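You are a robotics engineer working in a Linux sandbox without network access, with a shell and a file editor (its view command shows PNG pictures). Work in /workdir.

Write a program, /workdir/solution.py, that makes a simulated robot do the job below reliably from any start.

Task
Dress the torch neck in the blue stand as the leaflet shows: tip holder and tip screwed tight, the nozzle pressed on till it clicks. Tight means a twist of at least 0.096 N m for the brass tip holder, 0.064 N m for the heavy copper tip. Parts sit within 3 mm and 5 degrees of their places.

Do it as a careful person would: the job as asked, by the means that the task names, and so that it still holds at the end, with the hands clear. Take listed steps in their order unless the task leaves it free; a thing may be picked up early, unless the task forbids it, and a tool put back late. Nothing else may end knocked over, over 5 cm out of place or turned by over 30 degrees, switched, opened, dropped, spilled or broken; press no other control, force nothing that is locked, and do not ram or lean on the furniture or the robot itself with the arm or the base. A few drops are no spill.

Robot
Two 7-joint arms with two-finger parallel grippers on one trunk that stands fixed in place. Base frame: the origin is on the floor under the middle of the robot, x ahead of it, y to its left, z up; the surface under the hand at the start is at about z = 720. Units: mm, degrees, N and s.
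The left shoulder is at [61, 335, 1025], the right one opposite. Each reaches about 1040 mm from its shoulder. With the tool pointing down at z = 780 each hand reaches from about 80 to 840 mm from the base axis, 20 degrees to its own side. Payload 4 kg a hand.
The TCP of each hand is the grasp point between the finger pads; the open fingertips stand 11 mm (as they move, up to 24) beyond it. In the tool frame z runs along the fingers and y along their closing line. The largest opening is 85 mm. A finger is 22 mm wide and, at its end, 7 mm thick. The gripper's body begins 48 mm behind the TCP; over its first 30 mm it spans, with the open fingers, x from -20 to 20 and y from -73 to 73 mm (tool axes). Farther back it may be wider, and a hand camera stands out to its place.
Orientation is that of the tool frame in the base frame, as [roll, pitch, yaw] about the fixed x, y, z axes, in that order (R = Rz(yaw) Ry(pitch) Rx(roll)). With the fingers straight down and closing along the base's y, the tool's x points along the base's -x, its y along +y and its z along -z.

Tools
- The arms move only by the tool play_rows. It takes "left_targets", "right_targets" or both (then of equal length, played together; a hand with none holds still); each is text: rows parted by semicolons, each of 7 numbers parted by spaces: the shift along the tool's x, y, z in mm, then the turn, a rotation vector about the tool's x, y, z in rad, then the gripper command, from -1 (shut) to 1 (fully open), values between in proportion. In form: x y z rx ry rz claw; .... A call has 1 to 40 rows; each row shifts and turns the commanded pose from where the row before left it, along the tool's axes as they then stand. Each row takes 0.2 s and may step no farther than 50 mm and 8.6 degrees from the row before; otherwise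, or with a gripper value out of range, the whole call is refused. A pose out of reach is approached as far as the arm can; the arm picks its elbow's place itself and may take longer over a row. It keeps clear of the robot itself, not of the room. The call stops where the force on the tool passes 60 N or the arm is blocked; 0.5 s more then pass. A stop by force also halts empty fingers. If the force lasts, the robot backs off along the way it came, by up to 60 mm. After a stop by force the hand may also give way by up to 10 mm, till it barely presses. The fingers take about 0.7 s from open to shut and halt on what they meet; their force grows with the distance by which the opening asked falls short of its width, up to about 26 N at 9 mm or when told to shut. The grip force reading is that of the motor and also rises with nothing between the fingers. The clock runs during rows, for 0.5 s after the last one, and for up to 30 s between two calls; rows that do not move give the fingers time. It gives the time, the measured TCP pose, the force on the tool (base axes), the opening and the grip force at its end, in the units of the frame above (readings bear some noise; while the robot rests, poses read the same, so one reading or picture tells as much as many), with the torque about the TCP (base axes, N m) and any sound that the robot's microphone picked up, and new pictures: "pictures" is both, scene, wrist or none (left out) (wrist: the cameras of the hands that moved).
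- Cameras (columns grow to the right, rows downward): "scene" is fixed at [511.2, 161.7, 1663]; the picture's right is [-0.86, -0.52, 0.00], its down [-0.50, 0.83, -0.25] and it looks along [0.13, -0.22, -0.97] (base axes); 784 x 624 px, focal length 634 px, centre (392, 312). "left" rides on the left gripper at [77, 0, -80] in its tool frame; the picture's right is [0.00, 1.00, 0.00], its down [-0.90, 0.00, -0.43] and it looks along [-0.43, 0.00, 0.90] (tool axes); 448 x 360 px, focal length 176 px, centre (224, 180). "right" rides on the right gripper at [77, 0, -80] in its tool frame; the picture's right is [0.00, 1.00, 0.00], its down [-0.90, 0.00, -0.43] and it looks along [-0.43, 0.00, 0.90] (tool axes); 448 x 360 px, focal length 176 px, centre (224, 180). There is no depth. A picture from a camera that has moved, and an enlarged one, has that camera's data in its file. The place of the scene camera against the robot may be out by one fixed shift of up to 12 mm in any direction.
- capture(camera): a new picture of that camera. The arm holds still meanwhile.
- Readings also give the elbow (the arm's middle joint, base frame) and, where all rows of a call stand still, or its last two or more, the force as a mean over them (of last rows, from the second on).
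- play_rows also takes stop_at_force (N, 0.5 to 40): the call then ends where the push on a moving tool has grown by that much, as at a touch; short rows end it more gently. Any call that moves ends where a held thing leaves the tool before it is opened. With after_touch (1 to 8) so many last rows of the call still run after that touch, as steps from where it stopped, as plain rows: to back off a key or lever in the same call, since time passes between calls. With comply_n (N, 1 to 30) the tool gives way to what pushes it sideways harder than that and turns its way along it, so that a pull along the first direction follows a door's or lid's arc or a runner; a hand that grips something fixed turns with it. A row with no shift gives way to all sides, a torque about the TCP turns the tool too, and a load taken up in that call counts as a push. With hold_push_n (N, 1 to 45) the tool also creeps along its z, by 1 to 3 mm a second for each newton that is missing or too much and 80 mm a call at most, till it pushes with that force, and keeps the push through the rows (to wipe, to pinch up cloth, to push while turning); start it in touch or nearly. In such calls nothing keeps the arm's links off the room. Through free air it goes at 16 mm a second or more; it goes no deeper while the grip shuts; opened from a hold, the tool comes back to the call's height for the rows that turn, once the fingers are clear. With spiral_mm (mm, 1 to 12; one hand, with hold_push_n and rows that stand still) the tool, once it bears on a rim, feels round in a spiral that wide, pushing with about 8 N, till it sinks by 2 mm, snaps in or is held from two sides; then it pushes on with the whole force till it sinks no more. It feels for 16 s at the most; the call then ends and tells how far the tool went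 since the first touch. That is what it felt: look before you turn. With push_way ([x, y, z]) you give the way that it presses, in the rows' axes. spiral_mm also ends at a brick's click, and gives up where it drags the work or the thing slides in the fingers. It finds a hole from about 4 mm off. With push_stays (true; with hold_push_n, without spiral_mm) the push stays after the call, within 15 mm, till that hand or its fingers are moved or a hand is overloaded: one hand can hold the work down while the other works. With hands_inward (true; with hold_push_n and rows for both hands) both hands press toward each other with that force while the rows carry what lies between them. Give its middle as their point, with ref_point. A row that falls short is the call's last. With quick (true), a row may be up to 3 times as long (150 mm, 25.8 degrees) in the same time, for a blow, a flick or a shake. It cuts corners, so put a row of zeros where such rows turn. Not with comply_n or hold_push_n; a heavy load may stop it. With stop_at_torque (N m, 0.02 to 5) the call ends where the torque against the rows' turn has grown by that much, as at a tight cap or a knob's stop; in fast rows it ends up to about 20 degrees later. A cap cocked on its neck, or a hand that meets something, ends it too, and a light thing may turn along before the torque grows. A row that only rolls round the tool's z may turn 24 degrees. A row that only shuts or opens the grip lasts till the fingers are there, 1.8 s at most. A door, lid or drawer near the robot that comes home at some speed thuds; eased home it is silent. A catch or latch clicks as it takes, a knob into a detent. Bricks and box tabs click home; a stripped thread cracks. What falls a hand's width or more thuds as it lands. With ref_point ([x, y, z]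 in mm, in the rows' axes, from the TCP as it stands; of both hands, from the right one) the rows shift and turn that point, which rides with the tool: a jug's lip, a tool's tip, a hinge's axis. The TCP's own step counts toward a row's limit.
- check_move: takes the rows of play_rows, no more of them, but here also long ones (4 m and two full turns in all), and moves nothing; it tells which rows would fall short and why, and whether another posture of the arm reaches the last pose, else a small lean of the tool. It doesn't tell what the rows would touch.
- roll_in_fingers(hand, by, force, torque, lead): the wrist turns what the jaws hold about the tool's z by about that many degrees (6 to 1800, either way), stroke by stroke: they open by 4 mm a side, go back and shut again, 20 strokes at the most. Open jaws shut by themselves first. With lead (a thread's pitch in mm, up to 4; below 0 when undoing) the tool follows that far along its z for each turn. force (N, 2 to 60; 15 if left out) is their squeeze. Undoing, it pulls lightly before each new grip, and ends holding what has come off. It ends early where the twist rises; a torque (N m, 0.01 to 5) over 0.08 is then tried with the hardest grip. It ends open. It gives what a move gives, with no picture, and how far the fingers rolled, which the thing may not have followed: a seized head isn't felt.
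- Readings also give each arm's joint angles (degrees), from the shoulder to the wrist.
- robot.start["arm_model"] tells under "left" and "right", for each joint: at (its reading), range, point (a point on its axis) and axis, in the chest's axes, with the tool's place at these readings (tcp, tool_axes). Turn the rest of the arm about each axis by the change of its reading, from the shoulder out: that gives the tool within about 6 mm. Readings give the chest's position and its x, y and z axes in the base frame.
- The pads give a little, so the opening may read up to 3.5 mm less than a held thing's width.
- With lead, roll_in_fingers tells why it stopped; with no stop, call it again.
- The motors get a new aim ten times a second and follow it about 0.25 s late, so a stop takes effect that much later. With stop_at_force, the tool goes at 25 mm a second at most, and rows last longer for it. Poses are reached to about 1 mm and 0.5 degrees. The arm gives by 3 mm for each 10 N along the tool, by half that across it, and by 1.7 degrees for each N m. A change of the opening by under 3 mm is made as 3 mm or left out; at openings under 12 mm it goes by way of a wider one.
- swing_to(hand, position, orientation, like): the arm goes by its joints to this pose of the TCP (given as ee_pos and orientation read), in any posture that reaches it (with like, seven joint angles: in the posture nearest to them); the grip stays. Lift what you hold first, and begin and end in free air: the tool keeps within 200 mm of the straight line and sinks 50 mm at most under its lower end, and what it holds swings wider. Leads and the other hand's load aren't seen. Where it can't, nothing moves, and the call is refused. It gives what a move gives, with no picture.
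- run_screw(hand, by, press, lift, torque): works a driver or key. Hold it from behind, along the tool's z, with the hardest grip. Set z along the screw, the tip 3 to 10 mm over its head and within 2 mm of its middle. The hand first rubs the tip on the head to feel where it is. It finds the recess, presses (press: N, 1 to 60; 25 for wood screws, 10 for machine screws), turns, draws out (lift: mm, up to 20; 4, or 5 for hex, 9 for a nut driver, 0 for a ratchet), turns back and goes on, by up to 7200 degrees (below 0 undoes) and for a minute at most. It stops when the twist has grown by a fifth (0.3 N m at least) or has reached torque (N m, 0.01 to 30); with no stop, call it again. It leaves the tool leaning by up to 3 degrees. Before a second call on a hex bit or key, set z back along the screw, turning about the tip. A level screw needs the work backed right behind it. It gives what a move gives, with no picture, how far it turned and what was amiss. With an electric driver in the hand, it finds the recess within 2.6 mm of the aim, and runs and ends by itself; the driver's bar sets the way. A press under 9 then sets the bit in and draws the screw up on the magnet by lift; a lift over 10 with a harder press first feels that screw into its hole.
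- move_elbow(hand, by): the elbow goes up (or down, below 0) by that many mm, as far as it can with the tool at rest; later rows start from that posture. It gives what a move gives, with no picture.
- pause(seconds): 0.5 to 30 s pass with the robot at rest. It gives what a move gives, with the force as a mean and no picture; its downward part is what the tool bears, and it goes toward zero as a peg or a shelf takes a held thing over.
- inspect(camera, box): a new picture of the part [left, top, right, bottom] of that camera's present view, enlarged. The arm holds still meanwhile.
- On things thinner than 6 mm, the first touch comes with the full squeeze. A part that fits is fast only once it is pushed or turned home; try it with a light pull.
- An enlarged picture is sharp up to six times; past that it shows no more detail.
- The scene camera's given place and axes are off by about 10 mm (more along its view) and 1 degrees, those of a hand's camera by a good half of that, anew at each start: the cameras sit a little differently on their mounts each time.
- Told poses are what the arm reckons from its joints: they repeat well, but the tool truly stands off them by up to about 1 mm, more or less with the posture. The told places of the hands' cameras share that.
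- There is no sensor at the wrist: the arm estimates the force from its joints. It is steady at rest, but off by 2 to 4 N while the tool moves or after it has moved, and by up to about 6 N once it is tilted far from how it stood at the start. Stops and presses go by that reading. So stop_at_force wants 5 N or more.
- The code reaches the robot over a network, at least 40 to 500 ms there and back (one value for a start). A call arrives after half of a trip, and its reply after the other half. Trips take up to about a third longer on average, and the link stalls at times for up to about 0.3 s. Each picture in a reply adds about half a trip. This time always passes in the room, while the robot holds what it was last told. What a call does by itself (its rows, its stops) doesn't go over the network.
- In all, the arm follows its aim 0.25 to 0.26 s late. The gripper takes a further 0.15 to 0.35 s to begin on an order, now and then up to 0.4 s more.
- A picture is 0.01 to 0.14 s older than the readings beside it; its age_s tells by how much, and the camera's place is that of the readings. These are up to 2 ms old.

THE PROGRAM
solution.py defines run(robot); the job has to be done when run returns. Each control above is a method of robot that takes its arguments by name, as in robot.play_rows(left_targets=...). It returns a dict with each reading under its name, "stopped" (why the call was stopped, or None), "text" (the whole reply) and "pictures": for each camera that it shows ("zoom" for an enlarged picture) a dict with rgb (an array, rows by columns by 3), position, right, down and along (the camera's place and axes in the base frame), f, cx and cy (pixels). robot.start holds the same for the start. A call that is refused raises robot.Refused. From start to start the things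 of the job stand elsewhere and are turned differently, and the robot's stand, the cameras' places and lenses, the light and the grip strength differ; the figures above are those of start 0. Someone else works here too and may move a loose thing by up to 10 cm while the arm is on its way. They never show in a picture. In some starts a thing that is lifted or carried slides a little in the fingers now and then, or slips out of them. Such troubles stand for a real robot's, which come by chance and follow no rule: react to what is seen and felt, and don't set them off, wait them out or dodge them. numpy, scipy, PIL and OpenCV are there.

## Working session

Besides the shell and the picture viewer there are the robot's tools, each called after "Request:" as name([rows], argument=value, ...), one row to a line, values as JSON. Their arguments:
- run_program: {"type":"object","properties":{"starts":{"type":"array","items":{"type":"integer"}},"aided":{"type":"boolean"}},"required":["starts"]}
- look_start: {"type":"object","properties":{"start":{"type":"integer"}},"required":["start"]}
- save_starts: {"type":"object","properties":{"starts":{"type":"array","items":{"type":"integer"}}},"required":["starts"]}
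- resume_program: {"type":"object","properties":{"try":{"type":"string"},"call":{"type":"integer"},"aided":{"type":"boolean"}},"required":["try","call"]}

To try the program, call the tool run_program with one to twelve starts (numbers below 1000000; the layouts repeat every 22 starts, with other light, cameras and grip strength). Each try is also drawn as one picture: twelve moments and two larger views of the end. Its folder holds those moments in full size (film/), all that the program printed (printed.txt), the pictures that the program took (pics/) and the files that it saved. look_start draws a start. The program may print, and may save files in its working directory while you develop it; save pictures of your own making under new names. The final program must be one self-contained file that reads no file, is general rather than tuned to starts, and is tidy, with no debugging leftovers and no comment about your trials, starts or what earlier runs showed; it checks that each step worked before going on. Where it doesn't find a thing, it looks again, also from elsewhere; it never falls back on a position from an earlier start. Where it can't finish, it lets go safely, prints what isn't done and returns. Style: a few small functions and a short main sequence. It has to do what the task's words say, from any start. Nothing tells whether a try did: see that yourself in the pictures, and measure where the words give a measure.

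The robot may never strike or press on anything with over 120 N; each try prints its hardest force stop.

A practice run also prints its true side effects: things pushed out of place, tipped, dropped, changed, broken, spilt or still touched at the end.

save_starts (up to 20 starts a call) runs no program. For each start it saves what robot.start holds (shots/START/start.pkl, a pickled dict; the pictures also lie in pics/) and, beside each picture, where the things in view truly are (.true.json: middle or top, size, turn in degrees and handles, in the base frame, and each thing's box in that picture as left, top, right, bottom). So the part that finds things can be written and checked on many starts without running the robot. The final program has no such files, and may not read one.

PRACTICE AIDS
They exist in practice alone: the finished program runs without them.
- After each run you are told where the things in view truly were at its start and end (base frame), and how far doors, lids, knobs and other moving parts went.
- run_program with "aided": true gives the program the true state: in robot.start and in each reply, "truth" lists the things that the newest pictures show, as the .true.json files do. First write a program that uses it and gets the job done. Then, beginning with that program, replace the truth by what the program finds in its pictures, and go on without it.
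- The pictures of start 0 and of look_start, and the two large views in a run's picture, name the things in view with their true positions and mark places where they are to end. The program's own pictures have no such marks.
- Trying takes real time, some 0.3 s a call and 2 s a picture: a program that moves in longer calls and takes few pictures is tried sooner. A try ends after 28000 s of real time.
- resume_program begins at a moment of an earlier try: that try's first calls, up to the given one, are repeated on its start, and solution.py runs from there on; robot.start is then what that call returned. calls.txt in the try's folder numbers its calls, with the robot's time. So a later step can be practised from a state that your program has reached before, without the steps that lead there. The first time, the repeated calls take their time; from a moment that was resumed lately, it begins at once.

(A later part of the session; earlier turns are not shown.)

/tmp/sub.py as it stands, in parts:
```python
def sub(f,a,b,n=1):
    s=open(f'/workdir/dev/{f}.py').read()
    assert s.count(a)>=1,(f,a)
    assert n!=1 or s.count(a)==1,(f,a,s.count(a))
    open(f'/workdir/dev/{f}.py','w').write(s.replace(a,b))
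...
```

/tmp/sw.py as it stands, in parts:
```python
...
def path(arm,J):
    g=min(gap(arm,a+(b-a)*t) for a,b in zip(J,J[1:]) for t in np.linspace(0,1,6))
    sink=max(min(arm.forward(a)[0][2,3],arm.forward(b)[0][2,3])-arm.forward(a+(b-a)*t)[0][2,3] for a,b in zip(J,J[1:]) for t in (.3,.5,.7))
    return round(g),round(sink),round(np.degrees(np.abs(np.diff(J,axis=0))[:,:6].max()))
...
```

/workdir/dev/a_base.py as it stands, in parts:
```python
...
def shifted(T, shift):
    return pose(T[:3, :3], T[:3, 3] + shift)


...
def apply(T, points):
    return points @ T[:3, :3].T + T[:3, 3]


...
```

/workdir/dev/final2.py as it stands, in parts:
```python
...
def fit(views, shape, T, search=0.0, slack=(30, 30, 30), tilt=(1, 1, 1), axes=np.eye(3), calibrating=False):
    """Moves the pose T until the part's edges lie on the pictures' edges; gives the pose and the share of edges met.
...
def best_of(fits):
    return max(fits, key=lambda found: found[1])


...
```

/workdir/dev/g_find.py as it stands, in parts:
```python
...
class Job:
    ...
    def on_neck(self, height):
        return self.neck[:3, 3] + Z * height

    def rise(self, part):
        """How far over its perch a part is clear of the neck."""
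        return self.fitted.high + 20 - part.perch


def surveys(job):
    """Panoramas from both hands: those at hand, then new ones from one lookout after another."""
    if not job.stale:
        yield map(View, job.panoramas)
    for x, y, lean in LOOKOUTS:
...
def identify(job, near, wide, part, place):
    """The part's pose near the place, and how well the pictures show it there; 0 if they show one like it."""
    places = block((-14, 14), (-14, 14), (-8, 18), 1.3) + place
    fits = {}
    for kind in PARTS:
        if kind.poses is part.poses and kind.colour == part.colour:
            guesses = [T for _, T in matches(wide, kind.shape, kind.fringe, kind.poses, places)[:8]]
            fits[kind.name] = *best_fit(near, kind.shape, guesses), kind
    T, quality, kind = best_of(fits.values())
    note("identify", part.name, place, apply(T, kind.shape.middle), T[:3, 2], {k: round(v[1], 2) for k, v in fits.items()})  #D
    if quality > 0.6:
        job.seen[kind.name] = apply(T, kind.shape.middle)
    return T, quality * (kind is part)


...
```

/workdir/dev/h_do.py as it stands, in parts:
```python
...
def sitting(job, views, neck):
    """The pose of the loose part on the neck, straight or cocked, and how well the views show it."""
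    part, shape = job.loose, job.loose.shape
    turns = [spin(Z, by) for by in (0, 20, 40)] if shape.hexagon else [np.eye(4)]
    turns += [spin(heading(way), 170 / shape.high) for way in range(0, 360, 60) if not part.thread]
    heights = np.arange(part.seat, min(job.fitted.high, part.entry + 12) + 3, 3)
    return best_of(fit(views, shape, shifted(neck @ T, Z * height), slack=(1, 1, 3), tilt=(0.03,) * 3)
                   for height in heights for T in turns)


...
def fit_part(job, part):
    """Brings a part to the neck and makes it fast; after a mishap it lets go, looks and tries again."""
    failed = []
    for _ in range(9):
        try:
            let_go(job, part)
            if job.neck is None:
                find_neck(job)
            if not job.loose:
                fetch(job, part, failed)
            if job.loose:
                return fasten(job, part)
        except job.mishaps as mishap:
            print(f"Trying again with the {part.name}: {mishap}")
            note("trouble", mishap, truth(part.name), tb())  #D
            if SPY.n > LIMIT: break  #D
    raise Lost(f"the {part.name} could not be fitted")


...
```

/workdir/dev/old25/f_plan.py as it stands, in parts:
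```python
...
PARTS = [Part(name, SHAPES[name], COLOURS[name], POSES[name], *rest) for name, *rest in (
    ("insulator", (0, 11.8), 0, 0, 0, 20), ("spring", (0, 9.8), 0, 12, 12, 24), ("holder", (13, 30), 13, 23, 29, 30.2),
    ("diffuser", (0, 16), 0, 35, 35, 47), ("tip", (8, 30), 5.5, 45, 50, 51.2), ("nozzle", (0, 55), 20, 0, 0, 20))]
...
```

```bash
cd /workdir; cat dev/d_parts.py; cat dev/a_base.py | head -70; cat dev/dbg2.py; cat dev/b.sh dev/final.sh; ls runs | tail -30
```

```text
# ---------------------------------------------------------------- the parts

class Thread(NamedTuple):
    height: float                       # of the fingertips on the neck, to turn the part by its round body
    lead: float
    extra: float                        # turns to go on for after the part should be home


class Part(NamedTuple):
    """A part of the torch. Heights on the part count from its foot, heights on the neck from the collar."""
    name: str
    shape: Shape
    colour: tuple                       # bounds of its chroma
    poses: list                         # the ways in which it can stand, lie or lean
    zone: tuple                         # the heights between which it can be gripped
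    hem: float                          # the fingers stay above this height, to set it on
    entry: float                        # once it is this low on the neck, it has found its way
    perch: float                        # where it rests when let go of
    seat: float                         # where it sits in the end
    thread: Thread = None
    plain: float = 0.56                 # the share of its edges that pictures must show to leave no doubt of it

    @property
    def fringe(self):
        """The colour along its edges: the polished nozzle mirrors whatever it lies on."""
        return ANY if self.shape is NOZZLE else self.colour


def ring(radius, height, bore, chamfer):
    inside = [(0, bore + chamfer), (chamfer, bore), (height - chamfer, bore), (height, bore + chamfer)]
    outside = [(0, radius), (height, radius)]
    return Shape(outside, outside + inside, inside)


def resting(tilts, step, around=360):
    """Orientations with the axis at these tilts from upright, for headings a step apart."""
    return [spin(Z, h) @ spin(X, t) for t in tilts for h in range(0, around, step if t % 180 else 360)]


def piled(stack, shape, height):
    """The shape of the stack with one more part on it."""
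    outline = shape.outline + [height, 0]
    beyond = outline[0, 0] - 0.01, outline[-1, 0] + 0.01, stack.high + 0.01
    levels = np.unique(np.r_[stack.outline[:, 0], outline[:, 0], beyond])
    radii = np.maximum(*(np.interp(levels, *one.T, left=0, right=0) for one in (stack.outline, outline)))
    return Shape(np.column_stack([levels, radii])[radii > 0], stack.rims + [(z + height, r) for z, r in shape.rims])


ANY, GREY, BLUE = ((-9, -9), (9, 9)), ((-0.1, -0.1), (0.1, 0.1)), ((-0.5, -0.7), (-0.12, -0.3))
RED, BRASS, COPPER = ((0.35, -0.1), (1, 0.17)), ((0.03, 0.4), (0.34, 0.8)), ((0.3, 0.2), (0.7, 0.55))
RINGS = resting([0, 25], 60) + resting([50], 20) + resting([90], 15, 180)
STUD = Shape([(-6, 13.5), (0, 13.5), (0.01, 7), (22, 7), (23.4, 4.95), (29, 4.95), (31.6, 4)],
             [(0, 13.5), (0, 7), (29, 4.95), (31.6, 4)])
HOLDER = Shape([(0, 8.5), (12, 8.5), (12.01, 6.2), (30, 6.2)],
               [(0, 4.6), (12.01, 6.2), (20, 6.2), (30, 6.1), (29.5, 3.9)], [(0, 4.6), (29.4, 3.9), (30, 4.9)], 12)
TIP = Shape([(0, 2.6), (3, 3.6), (8, 3.6), (8.01, 5.85), (30, 5.85), (38, 3.2)], [(0, 2.6), (8.01, 5.85), (38, 3.2)])
NOZZLE = Shape([(0, 13.45), (55, 13.45), (83.7, 10.2)],
               [(0, 13.45), (0, 9.8), (12.6, 13.45), (83.7, 10.2), (83.7, 7.7)], [(0, 9.8), (55, 9.8), (83.7, 7.7)])
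PARTS = [
    Part("insulator", ring(10.05, 11.8, 7.2, 1.1), RED, RINGS, (0, 11.8), 0, 20, 0, 0),
    Part("spring", ring(9.55, 9.8, 7.3, 0.9), GREY, RINGS, (0, 9.8), 0, 19.5, 12, 12),
    Part("holder", HOLDER, BRASS, resting([0, 65, 96, 118], 10), (13, 30), 13, 30.2, 29, 23, Thread(43, 1.5, 1.6)),
    Part("diffuser", ring(9.6, 16.3, 6.7, 1.0), GREY, RINGS, (0, 16.3), 0, 47, 35, 35),
    Part("tip", TIP, COPPER, resting([72, 90, 108], 8), (8, 30), 5.5, 50.9, 50, 45, Thread(57, 1.25, 2.2)),
    Part("nozzle", NOZZLE, GREY, resting([0, 90], 5) + resting([79, 101], 12), (0, 55), 20, 44, 13.4, 0.6, None, 0.47),
]


# ---------------------------------------------------------------- searching pictures

def matches(views, shape, colour, poses, places):
    """For each orientation the best of the places, with its score; the best first."""
    middle, found = places.mean(0), []
    for T in poses:
        T = shifted(T, middle - apply(T, shape.middle))
        scores = np.mean([view.match(shape, colour, T, places - middle) for view in views], axis=0)
        found.append((scores.max(), shifted(T, places[scores.argmax()] - middle)))
    return sorted(found, key=lambda item: -item[0])


def best_of(fits):
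    return max(fits, key=lambda found: found[1])


def best_fit(views, shape, guesses):
    """The best fit from these poses, and then from small changes to it."""
    best, tilt = best_of(fit(views, shape, T) for T in guesses), min(7, 250 / shape.high)
    for _ in range(2):
        for axis, by in (X, tilt), (X, -tilt), (Y, tilt), (Y, -tilt), (Z, 20), (Z, -20):
            moved = shifted(best[0], 2.5 * np.sign(by) * axis)
            turned = along(along(best[0], shape.middle) @ spin(axis, by), -shape.middle)
            best = best_of([best, fit(views, shape, moved), fit(views, shape, turned)])
    return best


def candidates(view, shape, colour, poses, height, likely):
    """The places at a height, among the likely ones, where a panorama shows something like this shape, with scores."""
    found, square = [], block((-40, 40), (-40, 40), (0, 0), 1.2)[::2]
    for x in range(500, 960, 80):
        for y in view.camera[1, 3] + np.arange(-320, 321, 80):
            places = square + [x, y, height]
            places = places[likely(places)]
            if len(places):
                found += matches([view], shape, colour, poses, places)
    distinct = []
    for score, T in sorted(found, key=lambda item: -item[0])[:3000]:
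        place = apply(T, shape.middle)
        if all(np.linalg.norm(place - other) > 20 for _, other in distinct):
            distinct.append((score, place))
    return distinct[:12]
"""Dresses the torch neck: insulator, spring, tip holder, diffuser, tip and nozzle, in the leaflet's order.

The hand cameras find each part by fitting the edges of its shape to pictures from several sides. The part is picked
up, measured in the fingers and lowered onto the neck by feel. The tip holder and the tip are screwed tight with the
fingers, and the nozzle is pressed on until it clicks. After a mishap the robot lets go, looks again and starts that
part anew. Lengths are in mm; poses are 4 x 4 matrices in the base frame.
"""
import os; os.environ.update(OMP_NUM_THREADS="1", OPENBLAS_NUM_THREADS="1")  #D
from collections import namedtuple
from contextlib import suppress
from functools import cache
from typing import NamedTuple

import cv2
import numpy as np
from scipy.spatial import cKDTree
from scipy.spatial.transform import Rotation

cv2.setNumThreads(1); import ctypes; ctypes.CDLL("libc.so.6").mallopt(-3, 4 << 20); ctypes.CDLL("libc.so.6").mallopt(-1, 16 << 20)  #D
X, Y, Z = np.eye(3)
TABLE = 720.0
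COLLAR = 797.0                          # about how high the stand holds the neck's collar
CLEAR = 895.0                           # above this height a hand passes over everything on the table
RACK = np.array([240.0, 475.0])         # the near corner of the tall rack, as near as it ever stands on the left
ARM, HAND = 735.0, 309.5                # shoulder to wrist, stretched; wrist to TCP
FINGERTIP = 24.0                        # beyond the TCP, at the openings used here
CAMERA = np.array([[0, -0.9025, -0.4307, 77], [1, 0, 0, 0], [0, -0.4307, 0.9025, -80], [0, 0, 0, 1]])


class Trouble(Exception):
    """A step did not work out."""


class Lost(Exception):
    """Something is nowhere to be found."""


# ---------------------------------------------------------------- geometry

def unit(v):
    return v / np.linalg.norm(v, axis=-1, keepdims=True)


def turn(vector):
    return Rotation.from_rotvec(vector).as_matrix()


def rotvec(matrix):
    return Rotation.from_matrix(matrix).as_rotvec()


def euler(T):
    """Roll, pitch and yaw in degrees; also where the x axis stands upright."""
    yaw = np.arctan2(T[1, 0], T[0, 0])
    R = turn(-yaw * Z) @ T[:3, :3]
    return np.degrees([np.arctan2(-R[1, 2], R[1, 1]), np.arctan2(-R[2, 0], R[0, 0]), yaw]).tolist()


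def heading(degrees):
    return np.array([np.cos(np.radians(degrees)), np.sin(np.radians(degrees)), 0.0])


def angle(a, b): return np.degrees(np.arccos(np.clip(unit(a) @ unit(b), -1, 1)))  #D
def pose(axes, origin):
    T = np.eye(4)
    T[:3, :3], T[:3, 3] = axes, origin
    return T


def spin(axis, degrees):


import pickle, time, sys, traceback, os, glob
np.set_printoptions(precision=2, suppress=True, linewidth=200)
SPY = None; strokes = []; LOG = open("log.txt", "w", buffering=1); CALLS = open("trace.txt", "w", buffering=1); LIMIT = 2200
class Spy:
    def __init__(s, robot):
        s.r=robot; s.start=robot.start; s.Refused=robot.Refused; s.n=0; s.truth={}; s.last=robot.start; s.state=None
        if 'left' not in s.start.get('pictures',{}):
            k=os.getcwd().split('start')[-1]
            f=min((f for f in glob.glob(f'/workdir/runs/*_start{k}/state*.pkl')),key=lambda f:(round(abs(pickle.load(open(f,'rb'))['time']-s.last['time']),1),-os.path.getmtime(f)))
            s.state=pickle.load(open(f,'rb'));s.n=s.state['n'];print('restored',f,s.state['time'],s.last.get('time'))
            s.start=s.state['start']
    def __getattr__(s,name):
        f=getattr(s.r,name)
        def g(**k):
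            s.n+=1
            try: r=f(**k)
            except s.Refused as e:
                print(s.n,name,'REFUSED',e,str(k)[:300],file=CALLS);s.n-=1;raise
            if 'time' in r: s.last=r
            h=k.get('hand') or ('left' if 'left_targets' in k else 'right' if 'right_targets' in k else None)
            if h: print(s.n,name,h,r['time'],r[h+'_ee_pos'],r[h+'_orientation'],'F',r[h+'_force'],'w',r[h+'_width'],'J',r[h+'_joint angles'],r[h+'_elbow'],r.get('stopped') or '',file=CALLS)
            for t in r.get('truth') or []: s.truth[t['name'].split()[-1]]=t
            for l in r['text'].split('\n'):
                if any(w in l for w in ('sound','click','thud','crack','heard')): note('HEARD',l[:200],{a:r[a] for a in r if 'sound' in a})
            if r.get('stopped') and not k.get('stop_at_force') and not k.get('stop_at_torque'): note('STOPPED',name,r['stopped'])
            return r
        return g
def spy(robot):
    global SPY
    SPY=Spy(robot);return SPY
def note(*a):
    print(f"[{SPY.n} {SPY.last.get('time',0):.0f}s]",*[round(float(v),2) if isinstance(v,(float,np.floating)) else v for v in a],file=LOG)
def truth(n):
    t=SPY.truth.get(n);return t and (t['centre'],t.get('tilt'))
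def turn_of(job,arm):
    if job.loose.name!='tip' or not SPY.truth: return ''
    tw=arm.twist;arm.zoom([150,100,300,220]);t=SPY.truth.get('tip');return '@%s'%t.get('turn',t.get('yaw'))
def tb(): return ' '.join(f'{f.name}:{f.lineno}' for f in traceback.extract_tb(sys.exc_info()[2]))
def dump(p): return dict(rgb=np.uint8(np.clip(p.rgb,0,255)),told=p.told,sway=p.sway,f=p.f,centre=p.centre,hand=p.arm.name,errors=p.arm.errors,white=p.arm.white,tool=p.arm.pose)
def keep(tag,name,views,T):
    pickle.dump(dict(T=T,truth=SPY.truth.get(name),views=[dump(v.picture) for v in views]),open(f'k{SPY.n:04d}_{tag}_{name}.pkl','wb'))
FIELDS=('errors','collar','white','clear','parked','aim','opening')
def store(job,to_do):
    import resource;note('rss',resource.getrusage(0).ru_maxrss//1024,'cpu',time.process_time())
    pickle.dump(dict(time=SPY.last['time'],n=SPY.n,start=SPY.start,done=7-len(to_do),neck=job.neck,seen=job.seen,stale=job.stale,pan=[dump(v) for v in job.panoramas],arms=[{k:getattr(a,k) for k in FIELDS} for a in job.arms]),open(f'state{SPY.n:04d}.pkl','wb'))
def restore(job,to_do):
    s=SPY.state
    if not s: return
    r=SPY.pause(seconds=.5)
    for a,d in zip(job.arms,s['arms']):
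        a.__dict__.update(d);a.read(r);a.unfold=lambda:None
    job.neck,job.seen,job.stale=s['neck'],s['seen'],s['stale'];job.panoramas=[Picture(p['rgb'],p['f'],p['centre'],a,p['told'],p['sway']) for p,a in zip(s['pan'],job.arms)]
    for _ in range(s['done']):
        p=to_do.pop(0);job.fitted=piled(job.fitted,p.shape,p.seat)
sh /workdir/dev/mk.sh a_base b_arm c_fit d_parts e_obst f_plan g_find h_do dbg2 "$@"
cd /workdir; cat dev/a_base.py dev/b_arm.py dev/c_fit.py dev/d_parts.py dev/e_obst.py dev/f_plan.py dev/g_find.py dev/h_do.py | grep -v '#D$' > solution.py
python3 -c "import ast;ast.parse(open('solution.py').read())"
035_start40
035_start41
036_start35
037_start42
037_start43
037_start44
037_start45
037_start46
037_start47
037_start48
037_start49
038_start42
039_start62
039_start64
039_start65
039_start69
039_start71
039_start72
040_start50
040_start51
040_start52
040_start53
040_start54
040_start55
040_start56
040_start57
040_start58
040_start59
041_start55
042_start55
```

```bash
cd /workdir; cat dev/c_fit.py; cat runs/040_start54/printed.txt; tail -30 runs/042_start55/log.txt | cut -c1-260
```

```text
# ---------------------------------------------------------------- shapes and pictures

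Picture = namedtuple("Picture", "rgb f centre arm told sway")
BORDER = 100                            # pixels around a map of edges
ERRORS = np.r_[[7] * 3, [0.012] * 3, [0.002] * 7]       # how large an arm's errors are likely to be


class Shape:
    """A turned part: outline and bore as (height, radius), the circles that show as edges, a hexagon at its foot."""

    def __init__(self, outline, rims, bore=((0, 0),), hexagon=0.0):
        self.outline, self.bore = np.array(outline, float), np.array(bore, float)
        self.rims, self.hexagon = rims, hexagon
        self.low, self.high = self.outline[[0, -1], 0]
        self.middle = Z * (self.low + self.high) / 2

    def contains(self, points, margin=0.0):
        x, y, z = np.moveaxis(points, -1, 0)
        radius = np.hypot(x, y)
        if self.hexagon:
            flats = radius * np.cos((np.arctan2(y, x) + np.pi / 6) % (np.pi / 3) - np.pi / 6)
            radius = np.where(z < self.hexagon, flats, radius)
        return ((z > self.low - margin) & (z < self.high + margin) & (radius < np.interp(z, *self.outline.T) + margin)
                & (radius >= np.interp(z, *self.bore.T) - margin))

    def surface(self):
        """Points all over the part's outside."""
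        heights = np.linspace(self.low, self.high, int((self.high - self.low) / 2) + 2)
        radii = np.interp(heights, *self.outline.T)
        return np.array([heading(a) * r + Z * z for z, r in zip(heights, radii) for a in range(0, 360, 20)])

    def edges(self, eye, spacing):
        """Points on the edges that an eye (in the part's frame) can see, and their directions."""
        points, tangents = [], []

        def straight(a, b):
            count = max(int(np.linalg.norm(b - a) / spacing), 1)
            points.append(a + (b - a) * ((np.arange(count) + 0.5) / count)[:, None])
            tangents.append(np.tile(unit(b - a), (count, 1)))

        for z, r in self.rims:
            t = np.linspace(0, 2 * np.pi, int(2 * np.pi * r / spacing), endpoint=False)
            points.append(np.column_stack([r * np.cos(t), r * np.sin(t), np.full_like(t, z)]))
            tangents.append(np.column_stack([-np.sin(t), np.cos(t), 0 * t]))
        for (z0, r0), (z1, r1) in zip(self.outline, self.outline[1:]):
            if z1 - z0 < 1.5 or (self.hexagon and z1 <= self.hexagon):
                continue
            ratio = (r0 + (r1 - r0) / (z1 - z0) * (eye[2] - z0)) / max(np.hypot(*eye[:2]), 1e-6)
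            for sign in (-1, 1) if abs(ratio) < 1 else ():
                out = heading(np.degrees(np.arctan2(eye[1], eye[0]) + sign * np.arccos(ratio)))
                straight(out * r0 + Z * z0, out * r1 + Z * z1)
        for k in range(6 if self.hexagon else 0):
            a, b = (heading(60 * k + d) * self.outline[0, 1] / np.cos(np.pi / 6) for d in (30, 90))
            for start, end in ((a, b), (a + Z * self.hexagon, b + Z * self.hexagon), (a, a + Z * self.hexagon)):
                straight(start, end)
        points, tangents = np.vstack(points), np.vstack(tangents)
        rays = unit(eye - points)
        seen = ~self.contains(points[:, None] + rays[:, None] * 0.5 * 1.2 ** np.arange(28)[:, None], -0.12).any(1)
        seen &= np.abs((rays * tangents).sum(1)) < 0.95
        return points[seen], tangents[seen]


class View:
    """A picture made ready for measuring; its camera's pose follows what is known of the arm's errors."""

    def __init__(self, picture):
        rgb, self.f, self.centre, self.arm, self.told, self.sway = picture
        self.picture = picture  #D
        self.size = np.array(rgb.shape[1::-1])
        self.image = cv2.GaussianBlur(np.log(np.ascontiguousarray(rgb, np.float32) + 25), (0, 0), 0.9)
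        self.slopes = cv2.Sobel(self.image, -1, 1, 0, scale=1 / 8), cv2.Sobel(self.image, -1, 0, 1, scale=1 / 8)
        self.grain = float(np.median(np.linalg.norm(np.dstack([s[::3, ::3] for s in self.slopes]), axis=2))) + 0.002
        self.maps = {}

    @property
    def camera(self):
        return nudged(self.told, self.sway @ self.arm.errors)

    def project(self, points):
        local = apply(np.linalg.inv(self.camera), points)
        return local[..., :2] / local[..., 2:] * self.f + self.centre

    def rays(self, pixels):
        local = np.concatenate([(pixels - self.centre) / self.f, np.ones(pixels.shape[:-1] + (1,))], -1)
        return unit(local @ self.camera[:3, :3].T)

    def scale(self, point):
        """Pixels to the millimetre at a point."""
        return self.f / ((point - self.camera[:3, 3]) @ self.camera[:3, 2])

    def sharpness(self, slopes, nx, ny):
        """How clearly these slopes show an edge with this normal, from 0 to 1."""
        xx, xy, yy = (np.einsum("...c,...c", slopes[i], slopes[j]) for i, j in ((0, 0), (0, 1), (1, 1)))
        across = xx * nx ** 2 + xy * (2 * nx * ny) + yy * ny ** 2
        clean = np.sqrt(np.maximum(across - 3 * (xx + yy - across), 0))
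        return clean / (clean + 5 * self.grain)

    def strength(self, pixels, normals):
        """The same at these pixels (points by samples), for each point's normal."""
        return self.sharpness([sample(s, pixels) for s in self.slopes], normals[:, :1], normals[:, 1:])

    def outline(self, shape, T, spacing=0.8):
        """The part's edges in this picture: points, their directions, pixels and normals."""
        points, tangents = shape.edges(apply(np.linalg.inv(T), self.camera[:3, 3]), spacing)
        points, tangents = apply(T, points), tangents @ T[:3, :3].T
        pixels = self.project(points)
        normals = unit(self.project(points + 0.1 * tangents) - pixels)[:, ::-1] * [1, -1]
        return points, tangents, pixels, normals

    def chroma(self):
        """Red against green and green against blue, as they differ from the table's grey."""
        return self.image[..., :2] - self.image[..., 1:] - np.float32(self.arm.white)

    def shows(self, colour):
        """Where the picture has a colour, given as bounds of its chroma."""
        chroma = self.chroma()
        return ((chroma > colour[0]) & (chroma < colour[1])).all(2).astype(np.float32)

    def directions(self, colour):
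        """At half size and a little spread: the edges in eight directions that border on a colour."""
        if colour not in self.maps:
            near = cv2.dilate(self.shows(colour), np.ones((5, 5)))
            maps = (self.sharpness(self.slopes, *heading(22.5 * k)[:2].astype(np.float32)) * near for k in range(8))
            maps = (cv2.dilate(m, np.ones((3, 3)))[::2, ::2] for m in maps)
            self.maps[colour] = [np.pad(np.maximum(m, 0.7 * cv2.dilate(m, np.ones((3, 3)))), BORDER) for m in maps]
        return self.maps[colour]

    def match(self, shape, colour, T, shifts):
        """How well the part's edges lie on the picture's, for each shift of its pose."""
        _, _, pixels, normals = self.outline(shape, T, 2.5)
        middle = apply(T, shape.middle)
        offsets = np.clip(np.round((pixels - self.project(middle)) / 2).astype(int), -BORDER, BORDER)
        cells = np.round(np.clip(self.project(middle + shifts), 0, self.size - 2) / 2).astype(int) + BORDER
        low, high, maps = cells.min(0), cells.max(0) + 1, self.directions(colour)
        kinds = np.round(np.arctan2(normals[:, 1], normals[:, 0]) * 8 / np.pi).astype(int) % 8
        sides = (offsets * np.array([heading(22.5 * k)[:2] for k in kinds])).sum(1) > 0
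        halves = [sum(maps[k][low[1] + y:high[1] + y, low[0] + x:high[0] + x]
                      for (x, y), k in zip(offsets[side], kinds[side])) for side in (sides, ~sides)]
        return 2 * np.sqrt(halves[0] * halves[1])[tuple((cells - low).T[::-1])] / len(kinds)


def joined(tiles):
    """Pictures side by side, each as bright as its neighbour where they meet."""
    whole, *others = tiles = np.float32(tiles)
    for tile in others:
        whole = np.hstack([whole, tile * np.median((whole[:, -1] + 1) / (tile[:, 0] + 1.0))])
    return np.float16(whole * np.float32(np.mean(tiles) / whole.mean()))


def sample(image, pixels):
    pixels = np.ascontiguousarray(pixels, np.float32)
    return cv2.remap(image, pixels, None, cv2.INTER_LINEAR, borderMode=cv2.BORDER_CONSTANT)


def best_shift(view, shape, T, reach):
    """The shift in pixels, by up to reach mm, that lays the part's edges best on the picture's."""
    _, _, pixels, normals = view.outline(shape, T, 2.0)
    scale = view.scale(T[:3, 3])
    steps = np.arange(-reach * scale, reach * scale + 1, max(1.5, reach * scale / 35))
    shifts = np.stack(np.meshgrid(steps, steps), -1).reshape(-1, 2)
    return shifts[view.strength(pixels[:, None] + shifts, normals).mean(0).argmax()]


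def edge_planes(view, shape, T, reach, shift):
    """The part's edge points; for each the plane (camera axes) in which the picture shows that edge, and a weight."""
    points, tangents, pixels, normals = view.outline(shape, T)
    pixels, rows = pixels + shift, np.arange(len(points))
    steps = np.linspace(-1, 1, 25) * max(reach * view.scale(T[:3, 3]), 2.0)
    strength = view.strength(pixels[:, None] + normals[:, None] * steps[:, None], normals)
    peaks = (strength[:, 1:-1] >= strength[:, :-2]) & (strength[:, 1:-1] > strength[:, 2:])
    best = (strength[:, 1:-1] * peaks * (1 - 0.7 * np.linspace(-1, 1, 25)[1:-1] ** 2)).argmax(1) + 1
    before, top, after = (strength[rows, best + k] for k in (-1, 0, 1))
    fraction = np.clip((after - before) / (4 * top - 2 * (before + after) + 1e-9), -1, 1)
    offset = steps[best] + fraction * (steps[1] - steps[0])
    planes = unit(np.cross(view.rays(pixels + normals * offset[:, None]), tangents)) @ view.camera[:3, :3]
    inside = ((pixels > 1) & (pixels < view.size - 2)).all(1)
    return apply(np.linalg.inv(T), points[inside]), planes[inside], (top * peaks[rows, best - 1])[inside]


def fit(views, shape, T, search=0.0, slack=(30, 30, 30), tilt=(1, 1, 1), axes=np.eye(3), calibrating=False):
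    """Moves the pose T until the part's edges lie on the pictures' edges; gives the pose and the share of edges met.

    slack (mm) and tilt (rad) tell how far T is likely to be off along and about the axes. When calibrating, the
    errors of the arm that took the pictures are found too.
    """
    first, own, arm = T, np.outer(T[:3, 2], T[:3, 2]), views[0].arm
    prior = np.diag(0.25 / np.r_[np.ones(6), ERRORS] ** 2)
    prior[:3, :3] = axes / np.square(slack) @ axes.T / 4
    prior[3:6, 3:6] = (np.eye(3) - own) @ (axes / np.square(tilt) @ axes.T / 4) @ (np.eye(3) - own) + own
    shifts = [best_shift(view, shape, T, search) if search else 0.0 for view in views]
    for reach in (2.5, 1.5, 1.0, 0.7, 0.5, 0.35, 0.3):
        edges = [edge_planes(view, shape, T, reach, shift) for view, shift in zip(views, shifts)]
        for spread in (5.0 if search else reach, reach, reach / 2):
            rows, misses = [], []
            for view, (points, planes, _) in zip(views, edges):
                points, camera = apply(T, points), view.camera
                local, normals = apply(np.linalg.inv(camera), points), planes @ camera[:3, :3].T
                rows.append(np.hstack([normals, np.cross(points - T[:3, 3], normals),
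                                       -np.hstack([planes, np.cross(local, planes)]) @ view.sway * calibrating]))
                misses.append((planes * local).sum(1))
            J, miss, weight = np.vstack(rows), np.concatenate(misses), np.concatenate([e[2] for e in edges])
            trust = weight / (1 + (miss / spread) ** 2) ** 2
            off = np.r_[(T - first)[:3, 3], rotvec(T[:3, :3] @ first[:3, :3].T), arm.errors * calibrating]
            hessian = J.T @ (J * trust[:, None]) + prior
            hessian[3:6, 3:6] += np.outer(T[:3, 2], T[:3, 2]) * (0 if shape.hexagon else 1e6)
            change = -np.linalg.solve(hessian, J.T @ (trust * miss) + prior @ off)
            T, arm.errors = pose(turn(change[3:6]) @ T[:3, :3], T[:3, 3] + change[:3]), arm.errors + change[6:]
        search, shifts = 0.0, [0.0] * len(views)
    return T, float(np.sum(np.minimum(weight / 0.45, 1) * (np.abs(miss) < 0.3)) / max(len(miss), 1))
Trying again with the spring: the spring is stuck 7 mm too high
Trying again with the spring: the part slipped out of the fingers
Trying again with the spring: the neck is not under the spring
Trying again with the spring: the spring has turned in the fingers
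Trying again with the spring: the spring has turned in the fingers
Trying again with the spring: the spring has turned in the fingers
Trying again with the spring: the part slipped out of the fingers
Trying again with the spring: the neck is not under the spring
Trying again with the spring: the neck is not under the spring
Not done: spring, holder, diffuser, tip, nozzle, as the spring could not be fitted.
[143 230s] identify nozzle [ 716. -415.  733.] [ 715.73 -415.82  731.04] [-1.    0.05 -0.  ] {'nozzle': 0.53}
[143 230s] truth ([716.0, -415.0, 733.0], 90)
[143 230s] grasp 13.04
[148 265s] rolling 0.68 [ 0.2 -0.7  2.1]
[177 303s] identify nozzle [ 716.13 -407.83  731.04] [ 716.39 -408.83  730.18] [-1.    0.05 -0.01] {'nozzle': 0.56}
[177 303s] truth ([716.0, -408.0, 733.0], 90)
[177 303s] grasp 16.79
[182 338s] rolling 1.6 [-0.1 -0.1  1.6]
[211 376s] identify nozzle [ 716.79 -400.84  730.18] [ 717.53 -404.45  730.33] [-1.    0.05 -0.02] {'nozzle': 0.61}
[211 376s] truth ([717.0, -404.0, 734.0], 90)
[211 376s] grasp 6.61
[216 411s] rolling 1.07 [-0.5  0.   2.1]
[220 420s] truth ([718.0, -393.0, 734.0], 90)
```

```bash
cd /workdir; cat /tmp/sub.py; python3 - <<'E'
import sys; sys.path.insert(0,'/tmp')
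from sub import *
sub('dev/g_find.py','''        return self.fitted.high + 20 - part.perch
''','''        return self.fitted.high + 20 - part.perch

    def buries(self, part, middles):
        """Which of these places would put the part lower on the neck than it can go."""
        x, y, z = (middles - self.on_neck(part.shape.middle[2])).T
        return (np.hypot(x, y) < 15) & (z > -25) & (z < part.seat - 4)
''')
sub('dev/g_find.py','''    fits = {}
    for kind in PARTS:''','''    places, fits = places[~job.buries(part, places)], {}
    for kind in PARTS:''')
sub('dev/g_find.py','''    if quality > 0.6:
        job.seen[kind.name]''','''    quality *= not job.buries(part, apply(T, kind.shape.middle))
    if quality > 0.6:
        job.seen[kind.name]''')
sub('dev/h_do.py','''    return best_of(fit(views, shape, shifted(neck @ T, Z * height), slack=(1, 1, 3), tilt=(0.03,) * 3)
                   for height in heights for T in turns)
''','''    fits = (fit(views, shape, shifted(neck @ T, Z * height), slack=(1, 1, 3), tilt=(0.03,) * 3)
            for height in heights for T in turns)
    return best_of((T, quality * (not job.buries(part, apply(T, shape.middle)))) for T, quality in fits)
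''')
sub('dev/h_do.py','for _ in range(9):\n        try:','for _ in range(12):\n        try:')
E
python3 dev/lint.py; sed -n 70,125p dev/a_base.py; cat dev/e_obst.py dev/f_plan.py
```

```text
def sub(f,a,b,n=1):
    s=open(f'/workdir/dev/{f}.py').read()
    assert s.count(a)>=1,(f,a)
    assert n!=1 or s.count(a)==1,(f,a,s.count(a))
    open(f'/workdir/dev/{f}.py','w').write(s.replace(a,b))
def between(f,a,b,new):
    s=open(f'/workdir/dev/{f}.py').read()
    i=s.index(a);j=s.index(b,i) if b else len(s)
    open(f'/workdir/dev/{f}.py','w').write(s[:i]+new+s[j:])
unused []
def spin(axis, degrees):
    return pose(turn(axis * np.radians(degrees)), 0)


def frame(origin, z, x):
    """The pose with this z axis whose x axis is nearest to x."""
    z = unit(z)
    y = unit(np.cross(z, x))
    return pose(np.column_stack([np.cross(y, z), y, z]), origin)


def shifted(T, shift):
    return pose(T[:3, :3], T[:3, 3] + shift)


def along(T, shift):
    """The pose shifted along its own axes."""
    return shifted(T, T[:3, :3] @ shift)


def nudged(T, change):
    """The pose shifted along and turned about its own axes."""
    return T @ pose(turn(change[3:]), change[:3])


def apply(T, points):
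    return points @ T[:3, :3].T + T[:3, 3]


def line(start, end, step):
    """Poses that lead straight from one pose to another."""
    shift, about = end[:3, 3] - start[:3, 3], rotvec(end[:3, :3] @ start[:3, :3].T)
    count = int(max(np.linalg.norm(shift) / step, np.degrees(np.linalg.norm(about)) / 8)) + 1
    return [pose(turn(about * t) @ start[:3, :3], start[:3, 3] + shift * t) for t in np.arange(1, count + 1) / count]


def block(x, y, z, spacing):
    """Points that fill a box."""
    ranges = [np.linspace(a, b, int((b - a) / spacing) + 2) for a, b in (x, y, z)]
    return np.stack(np.meshgrid(*ranges), -1).reshape(-1, 3)


@cache
def fingers(opening):
    """Points that fill the two fingers, in the tool frame."""
    inner = opening / 2
    one = np.vstack([block((-9, 9), (inner, inner + 7.5), (FINGERTIP - 2, FINGERTIP), 4),
                     block((-11, 11), (inner, inner + 7.5), (0, FINGERTIP - 3), 5),
                     block((-10, 10), (inner + 8, inner + 14), (-12, FINGERTIP - 7), 7),
                     block((-14, 14), (inner, inner + 27), (-40, -14), 10)])
    return np.vstack([one, one * [1, -1, 1]])


BODY = np.vstack([block((-20, 20), (-68, 68), (-85, -42), 15), block((-50, 40), (-40, 40), (-120, -78), 20),
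                  block((60, 92), (-16, 16), (-105, -72), 16), block((-46, 70), (-48, 48), (-160, -115), 25),
                  block((-46, 46), (-46, 46), (-HAND, -160), 40)])


def edge_points(view, others, body):
    """The points in space at which this view's edges, but for those on a body, also show in the other views."""
    slopes, on_body = np.dstack(view.slopes), np.zeros(view.size[::-1], np.uint8)
    cv2.fillConvexPoly(on_body, cv2.convexHull(np.int32(view.project(body))), 1)
    size, fine = (slopes ** 2).sum(2), (slopes * (slopes - cv2.GaussianBlur(slopes, (0, 0), 2.5))).sum(2)
    sharp = (fine > 0.42 * size) & (fine > 3 * view.grain ** 2)
    edges = np.argwhere(sharp > cv2.dilate(on_body, np.ones((11, 11))))[:20000, ::-1]
    heights, eye, found = np.arange(TABLE - 3, 870, 1.5), view.camera[:3, 3], [np.empty((0, 3))]
    for first in range(0, len(edges), 1000):
        pixels = edges[first:first + 1000, None]
        rays = view.rays(pixels)
        points = eye + rays * ((heights - eye[2]) / rays[..., 2])[..., None]
        own = np.dstack([sample(s, pixels) for s in view.slopes])
        seen = [np.dstack([sample(s, other.project(points)) for s in other.slopes]) for other in others]
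        likeness = np.sort([np.maximum(2 * (own * s).sum(2) / (own ** 2 + s ** 2).sum(2), 0) for s in seen], axis=0)
        score = np.average(likeness, axis=0, weights=[1] + [2] * (len(others) - 1)) - 0.001 * (heights - TABLE)
        found.append(points[np.arange(len(points)), score.argmax(1)][score.max(1) > 0.75])
    return np.vstack(found)


def relief(views, body):
    """Points on the edges of all that stands around a body on the table."""
    points = np.vstack([edge_points(view, [other for other in views if other is not view], body) for view in views])
    squeezed = points * [1, 1, 0.6]
    neighbours = cKDTree(squeezed).query_ball_point(squeezed, 2.5, return_length=True)
    return points[(neighbours >= 18) & (points[:, 2] > TABLE + 4)]


def obstacles(views, shape, T):
    """The space under all that stands around a part, as a tree to measure distances in."""
    body = apply(T, shape.surface())
    points = relief(views, body)
    points = points[(cKDTree(body).query(points)[0] > 3.5) & (points[:, 2] > body[:, 2].min() + 6.5)]
    cells = np.unique(np.round(points / 2) * 2, axis=0) - 3 * Z
    filled = np.vstack([cells[cells[:, 2] - depth >= TABLE] - depth * Z for depth in range(0, 200, 2)] + [0 * Z])
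    return cKDTree(np.unique(filled, axis=0))


# ---------------------------------------------------------------- choosing a grasp

Grasp = namedtuple("Grasp", "cost arm tool part width direct placing", defaults=[None])
ANGLES = np.add.outer([-180, -90, 0, 90], [-30, -20, -12, -6, 0, 6, 12, 20, 30, 45]).ravel()
GAP = 3.0                               # between an open finger and the part


def diameter(part):
    return 2 * np.interp(np.mean(part.zone), *part.shape.outline.T)


def stations(arm, tool, rise):
    """Two poses to look from, to either side of a tool pose at the neck; rise would lift the hand over the neck."""
    back = shifted(along(tool, -60 * Z), Z * (20 if tool[2, 2] > -0.6 else rise))
    return [arm.drawn_in(along(back, side * Y)) for side in (70, -70)]


def lookout(tool):
    """A pose from which the camera has a free view of what the tool is to grip."""
    T = along(tool, [-70, 0, -100])
    return shifted(T, Z * max(0, CLEAR + 30 - T[2, 3]))


def standing(arm, held, point, rise):
    """The tool pose that stands the held part upright on a point and can lift it by rise, or None."""
    T = np.linalg.inv(held)
    way, out = T[:3, 2] + 0.1 * T[:3, 0], arm.outward(point)
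    towards = np.degrees(np.arctan2(out[1], out[0]) - np.arctan2(way[1], way[0]))
    for aside in (0, -15, 15, -30, 30, -45, -60) + ((60, -90, 90, 180) if abs(way[2]) > 0.9 else ()):
        low = shifted(spin(Z, towards + aside * arm.side) @ T, point)
        sides = stations(arm, low, rise)
        if arm.reaches(low, *sides, shifted(low, rise * Z), arm.drawn_in(shifted(sides[0], 100 * Z))):
            return low
    return None


def holds(part, slant):
    """Poses of the part held by its sides, its axis slanting so from the hand's, each with a cost."""
    low, high = part.zone
    turned = along(spin(Y, 180 - slant), -Z * (low + high) / 2)
    contact = apply(turned, np.arange(low + 0.25, high, 0.5)[:, None] * Z)
    back = apply(turned, part.shape.surface())[:, 2].min()
    for x in np.arange(-8, 9) * max(2, (high - low) / 14):
        for z in range(int(-36 - back), 45):
            held, on_pad = shifted(turned, [x, 0, z]), contact + [x, 0, z]
            inside = np.min([11 - np.abs(on_pad[:, 0]), FINGERTIP - 1 - on_pad[:, 2], on_pad[:, 2]], axis=0)
            depth = np.clip(inside / 4, 0, 1)
            if depth.sum() > 4:
                centre = depth @ on_pad / depth.sum()
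                lever = np.linalg.norm(centre - apply(held, part.shape.middle)) + abs(centre[0])
                yield held, 12 / depth.sum() + lever / 40


def ways_to_hold(arm, part, point, rise):
    """Tool poses in the part's frame: cost, pose, width between the pads, whether the part can be set on so."""
    width = diameter(part)
    for slant in ANGLES:
        options = list(holds(part, slant))
        reach = options and -35 <= slant <= 95 and standing(arm, options[len(options) // 2][0], point, rise) is not None
        for held, cost in options:
            tool = np.linalg.inv(held)
            points = apply(tool, np.vstack([fingers(width), BODY]))
            free = points[np.hypot(*points.T[:2]) < 30, 2].min() > part.hem
            direct = reach and free and points[:, 2].min() + part.perch > -5
            if free or not part.shape.hexagon:
                yield cost + 2 * (not direct), tool, width, direct
    for side, x, z in np.ndindex(2, 7, 8) if part.shape.high < 60 else ():
        tool = along(frame(part.shape.middle, -X, Y * (2 * side - 1)), [6 - 2 * x, 0, -14 - z])
        yield 3 + abs(x - 3) / 10 + z / 10, tool, part.shape.high, False


def grasps(arm, part, T, point, rise):
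    """All grasps from above that keep the fingers off what the part rests on; the best first."""
    floor = apply(T, part.shape.surface())[:, 2].min() + 1.2
    ends = [T, T @ pose(np.diag([1, -1, -1]), 2 * part.shape.middle)] if part.poses is RINGS else [T]
    rolled = np.array([end @ spin(Z, np.degrees(np.arctan2(end[2, 1], end[2, 0])) + roll)
                       for end in ends for roll in ANGLES])
    found = []
    for cost, tool, width, direct in ways_to_hold(arm, part, point, rise):
        tools = rolled @ tool
        lowest = (tools[:, 2, :3] @ fingers(width + 2 * GAP).T).min(1) + tools[:, 2, 3]
        for k in np.flatnonzero((tools[:, 2, 2] < -0.65) & (lowest > floor)):
            lean = np.arccos(min(-tools[k, 2, 2], 1))
            found.append(Grasp(cost + lean / 1.2, arm, tools[k], rolled[k], width, direct))
    return sorted(found, key=lambda grasp: grasp.cost)


def crowding(tree, tool, opening):
    """How near the hand comes to the obstacles, or to the leaflet that leans back behind the work."""
    body = apply(tool, BODY)
    near = [margin - np.minimum(tree.query(points, distance_upper_bound=margin)[0], margin)
            for points, margin in ((apply(tool, fingers(opening)), 3.5), (body, 12.0))]
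    beyond = body[:, 0] - 0.4 * (body[:, 2] - TABLE) - max(tool[0, 3] + 20, 830)
    return (near[0] ** 2).sum() / 25 + (near[1] ** 2).sum() / 100 + max(beyond.max(), 0) / 10


def choose_grasp(arm, part, T, tree, point, rise, failed=()):
    """The best grasp that the arm reaches and that is unlike those that failed, or None."""
    best, reached, point = None, {}, point + 10 * arm.outward(point)
    for grasp in grasps(arm, part, T, point, rise):
        if best and grasp.cost >= best.cost:
            break
        key = grasp.tool[:3, :3].round(2).tobytes()
        if key not in reached:
            reached[key] = arm.reaches(grasp.tool, along(grasp.tool, -70 * Z), arm.drawn_in(lookout(grasp.tool)))
        if reached[key]:
            tips = apply(grasp.tool, fingers(grasp.width)[::20])
            alike = sum(np.abs(apply(tool, fingers(grasp.width)[::20]) - tips).mean() < 4 for tool in failed)
            cost = grasp.cost + crowding(tree, grasp.tool, grasp.width + 2 * GAP) + alike
            if not best or cost < best.cost:
                placing = standing(arm, np.linalg.inv(grasp.tool) @ grasp.part, point, rise) if grasp.direct else None
                if not grasp.direct or placing is not None:
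                    best = grasp._replace(cost=cost, placing=placing)
    return bestTraceback (most recent call last):
  File "<stdin>", line 3, in <module>
  File "/tmp/sub.py", line 2, in sub
    s=open(f'/workdir/dev/{f}.py').read()
      ~~~~^^^^^^^^^^^^^^^^^^^^^^^^
FileNotFoundError: [Errno 2] No such file or directory: '/workdir/dev/dev/g_find.py.py'
```

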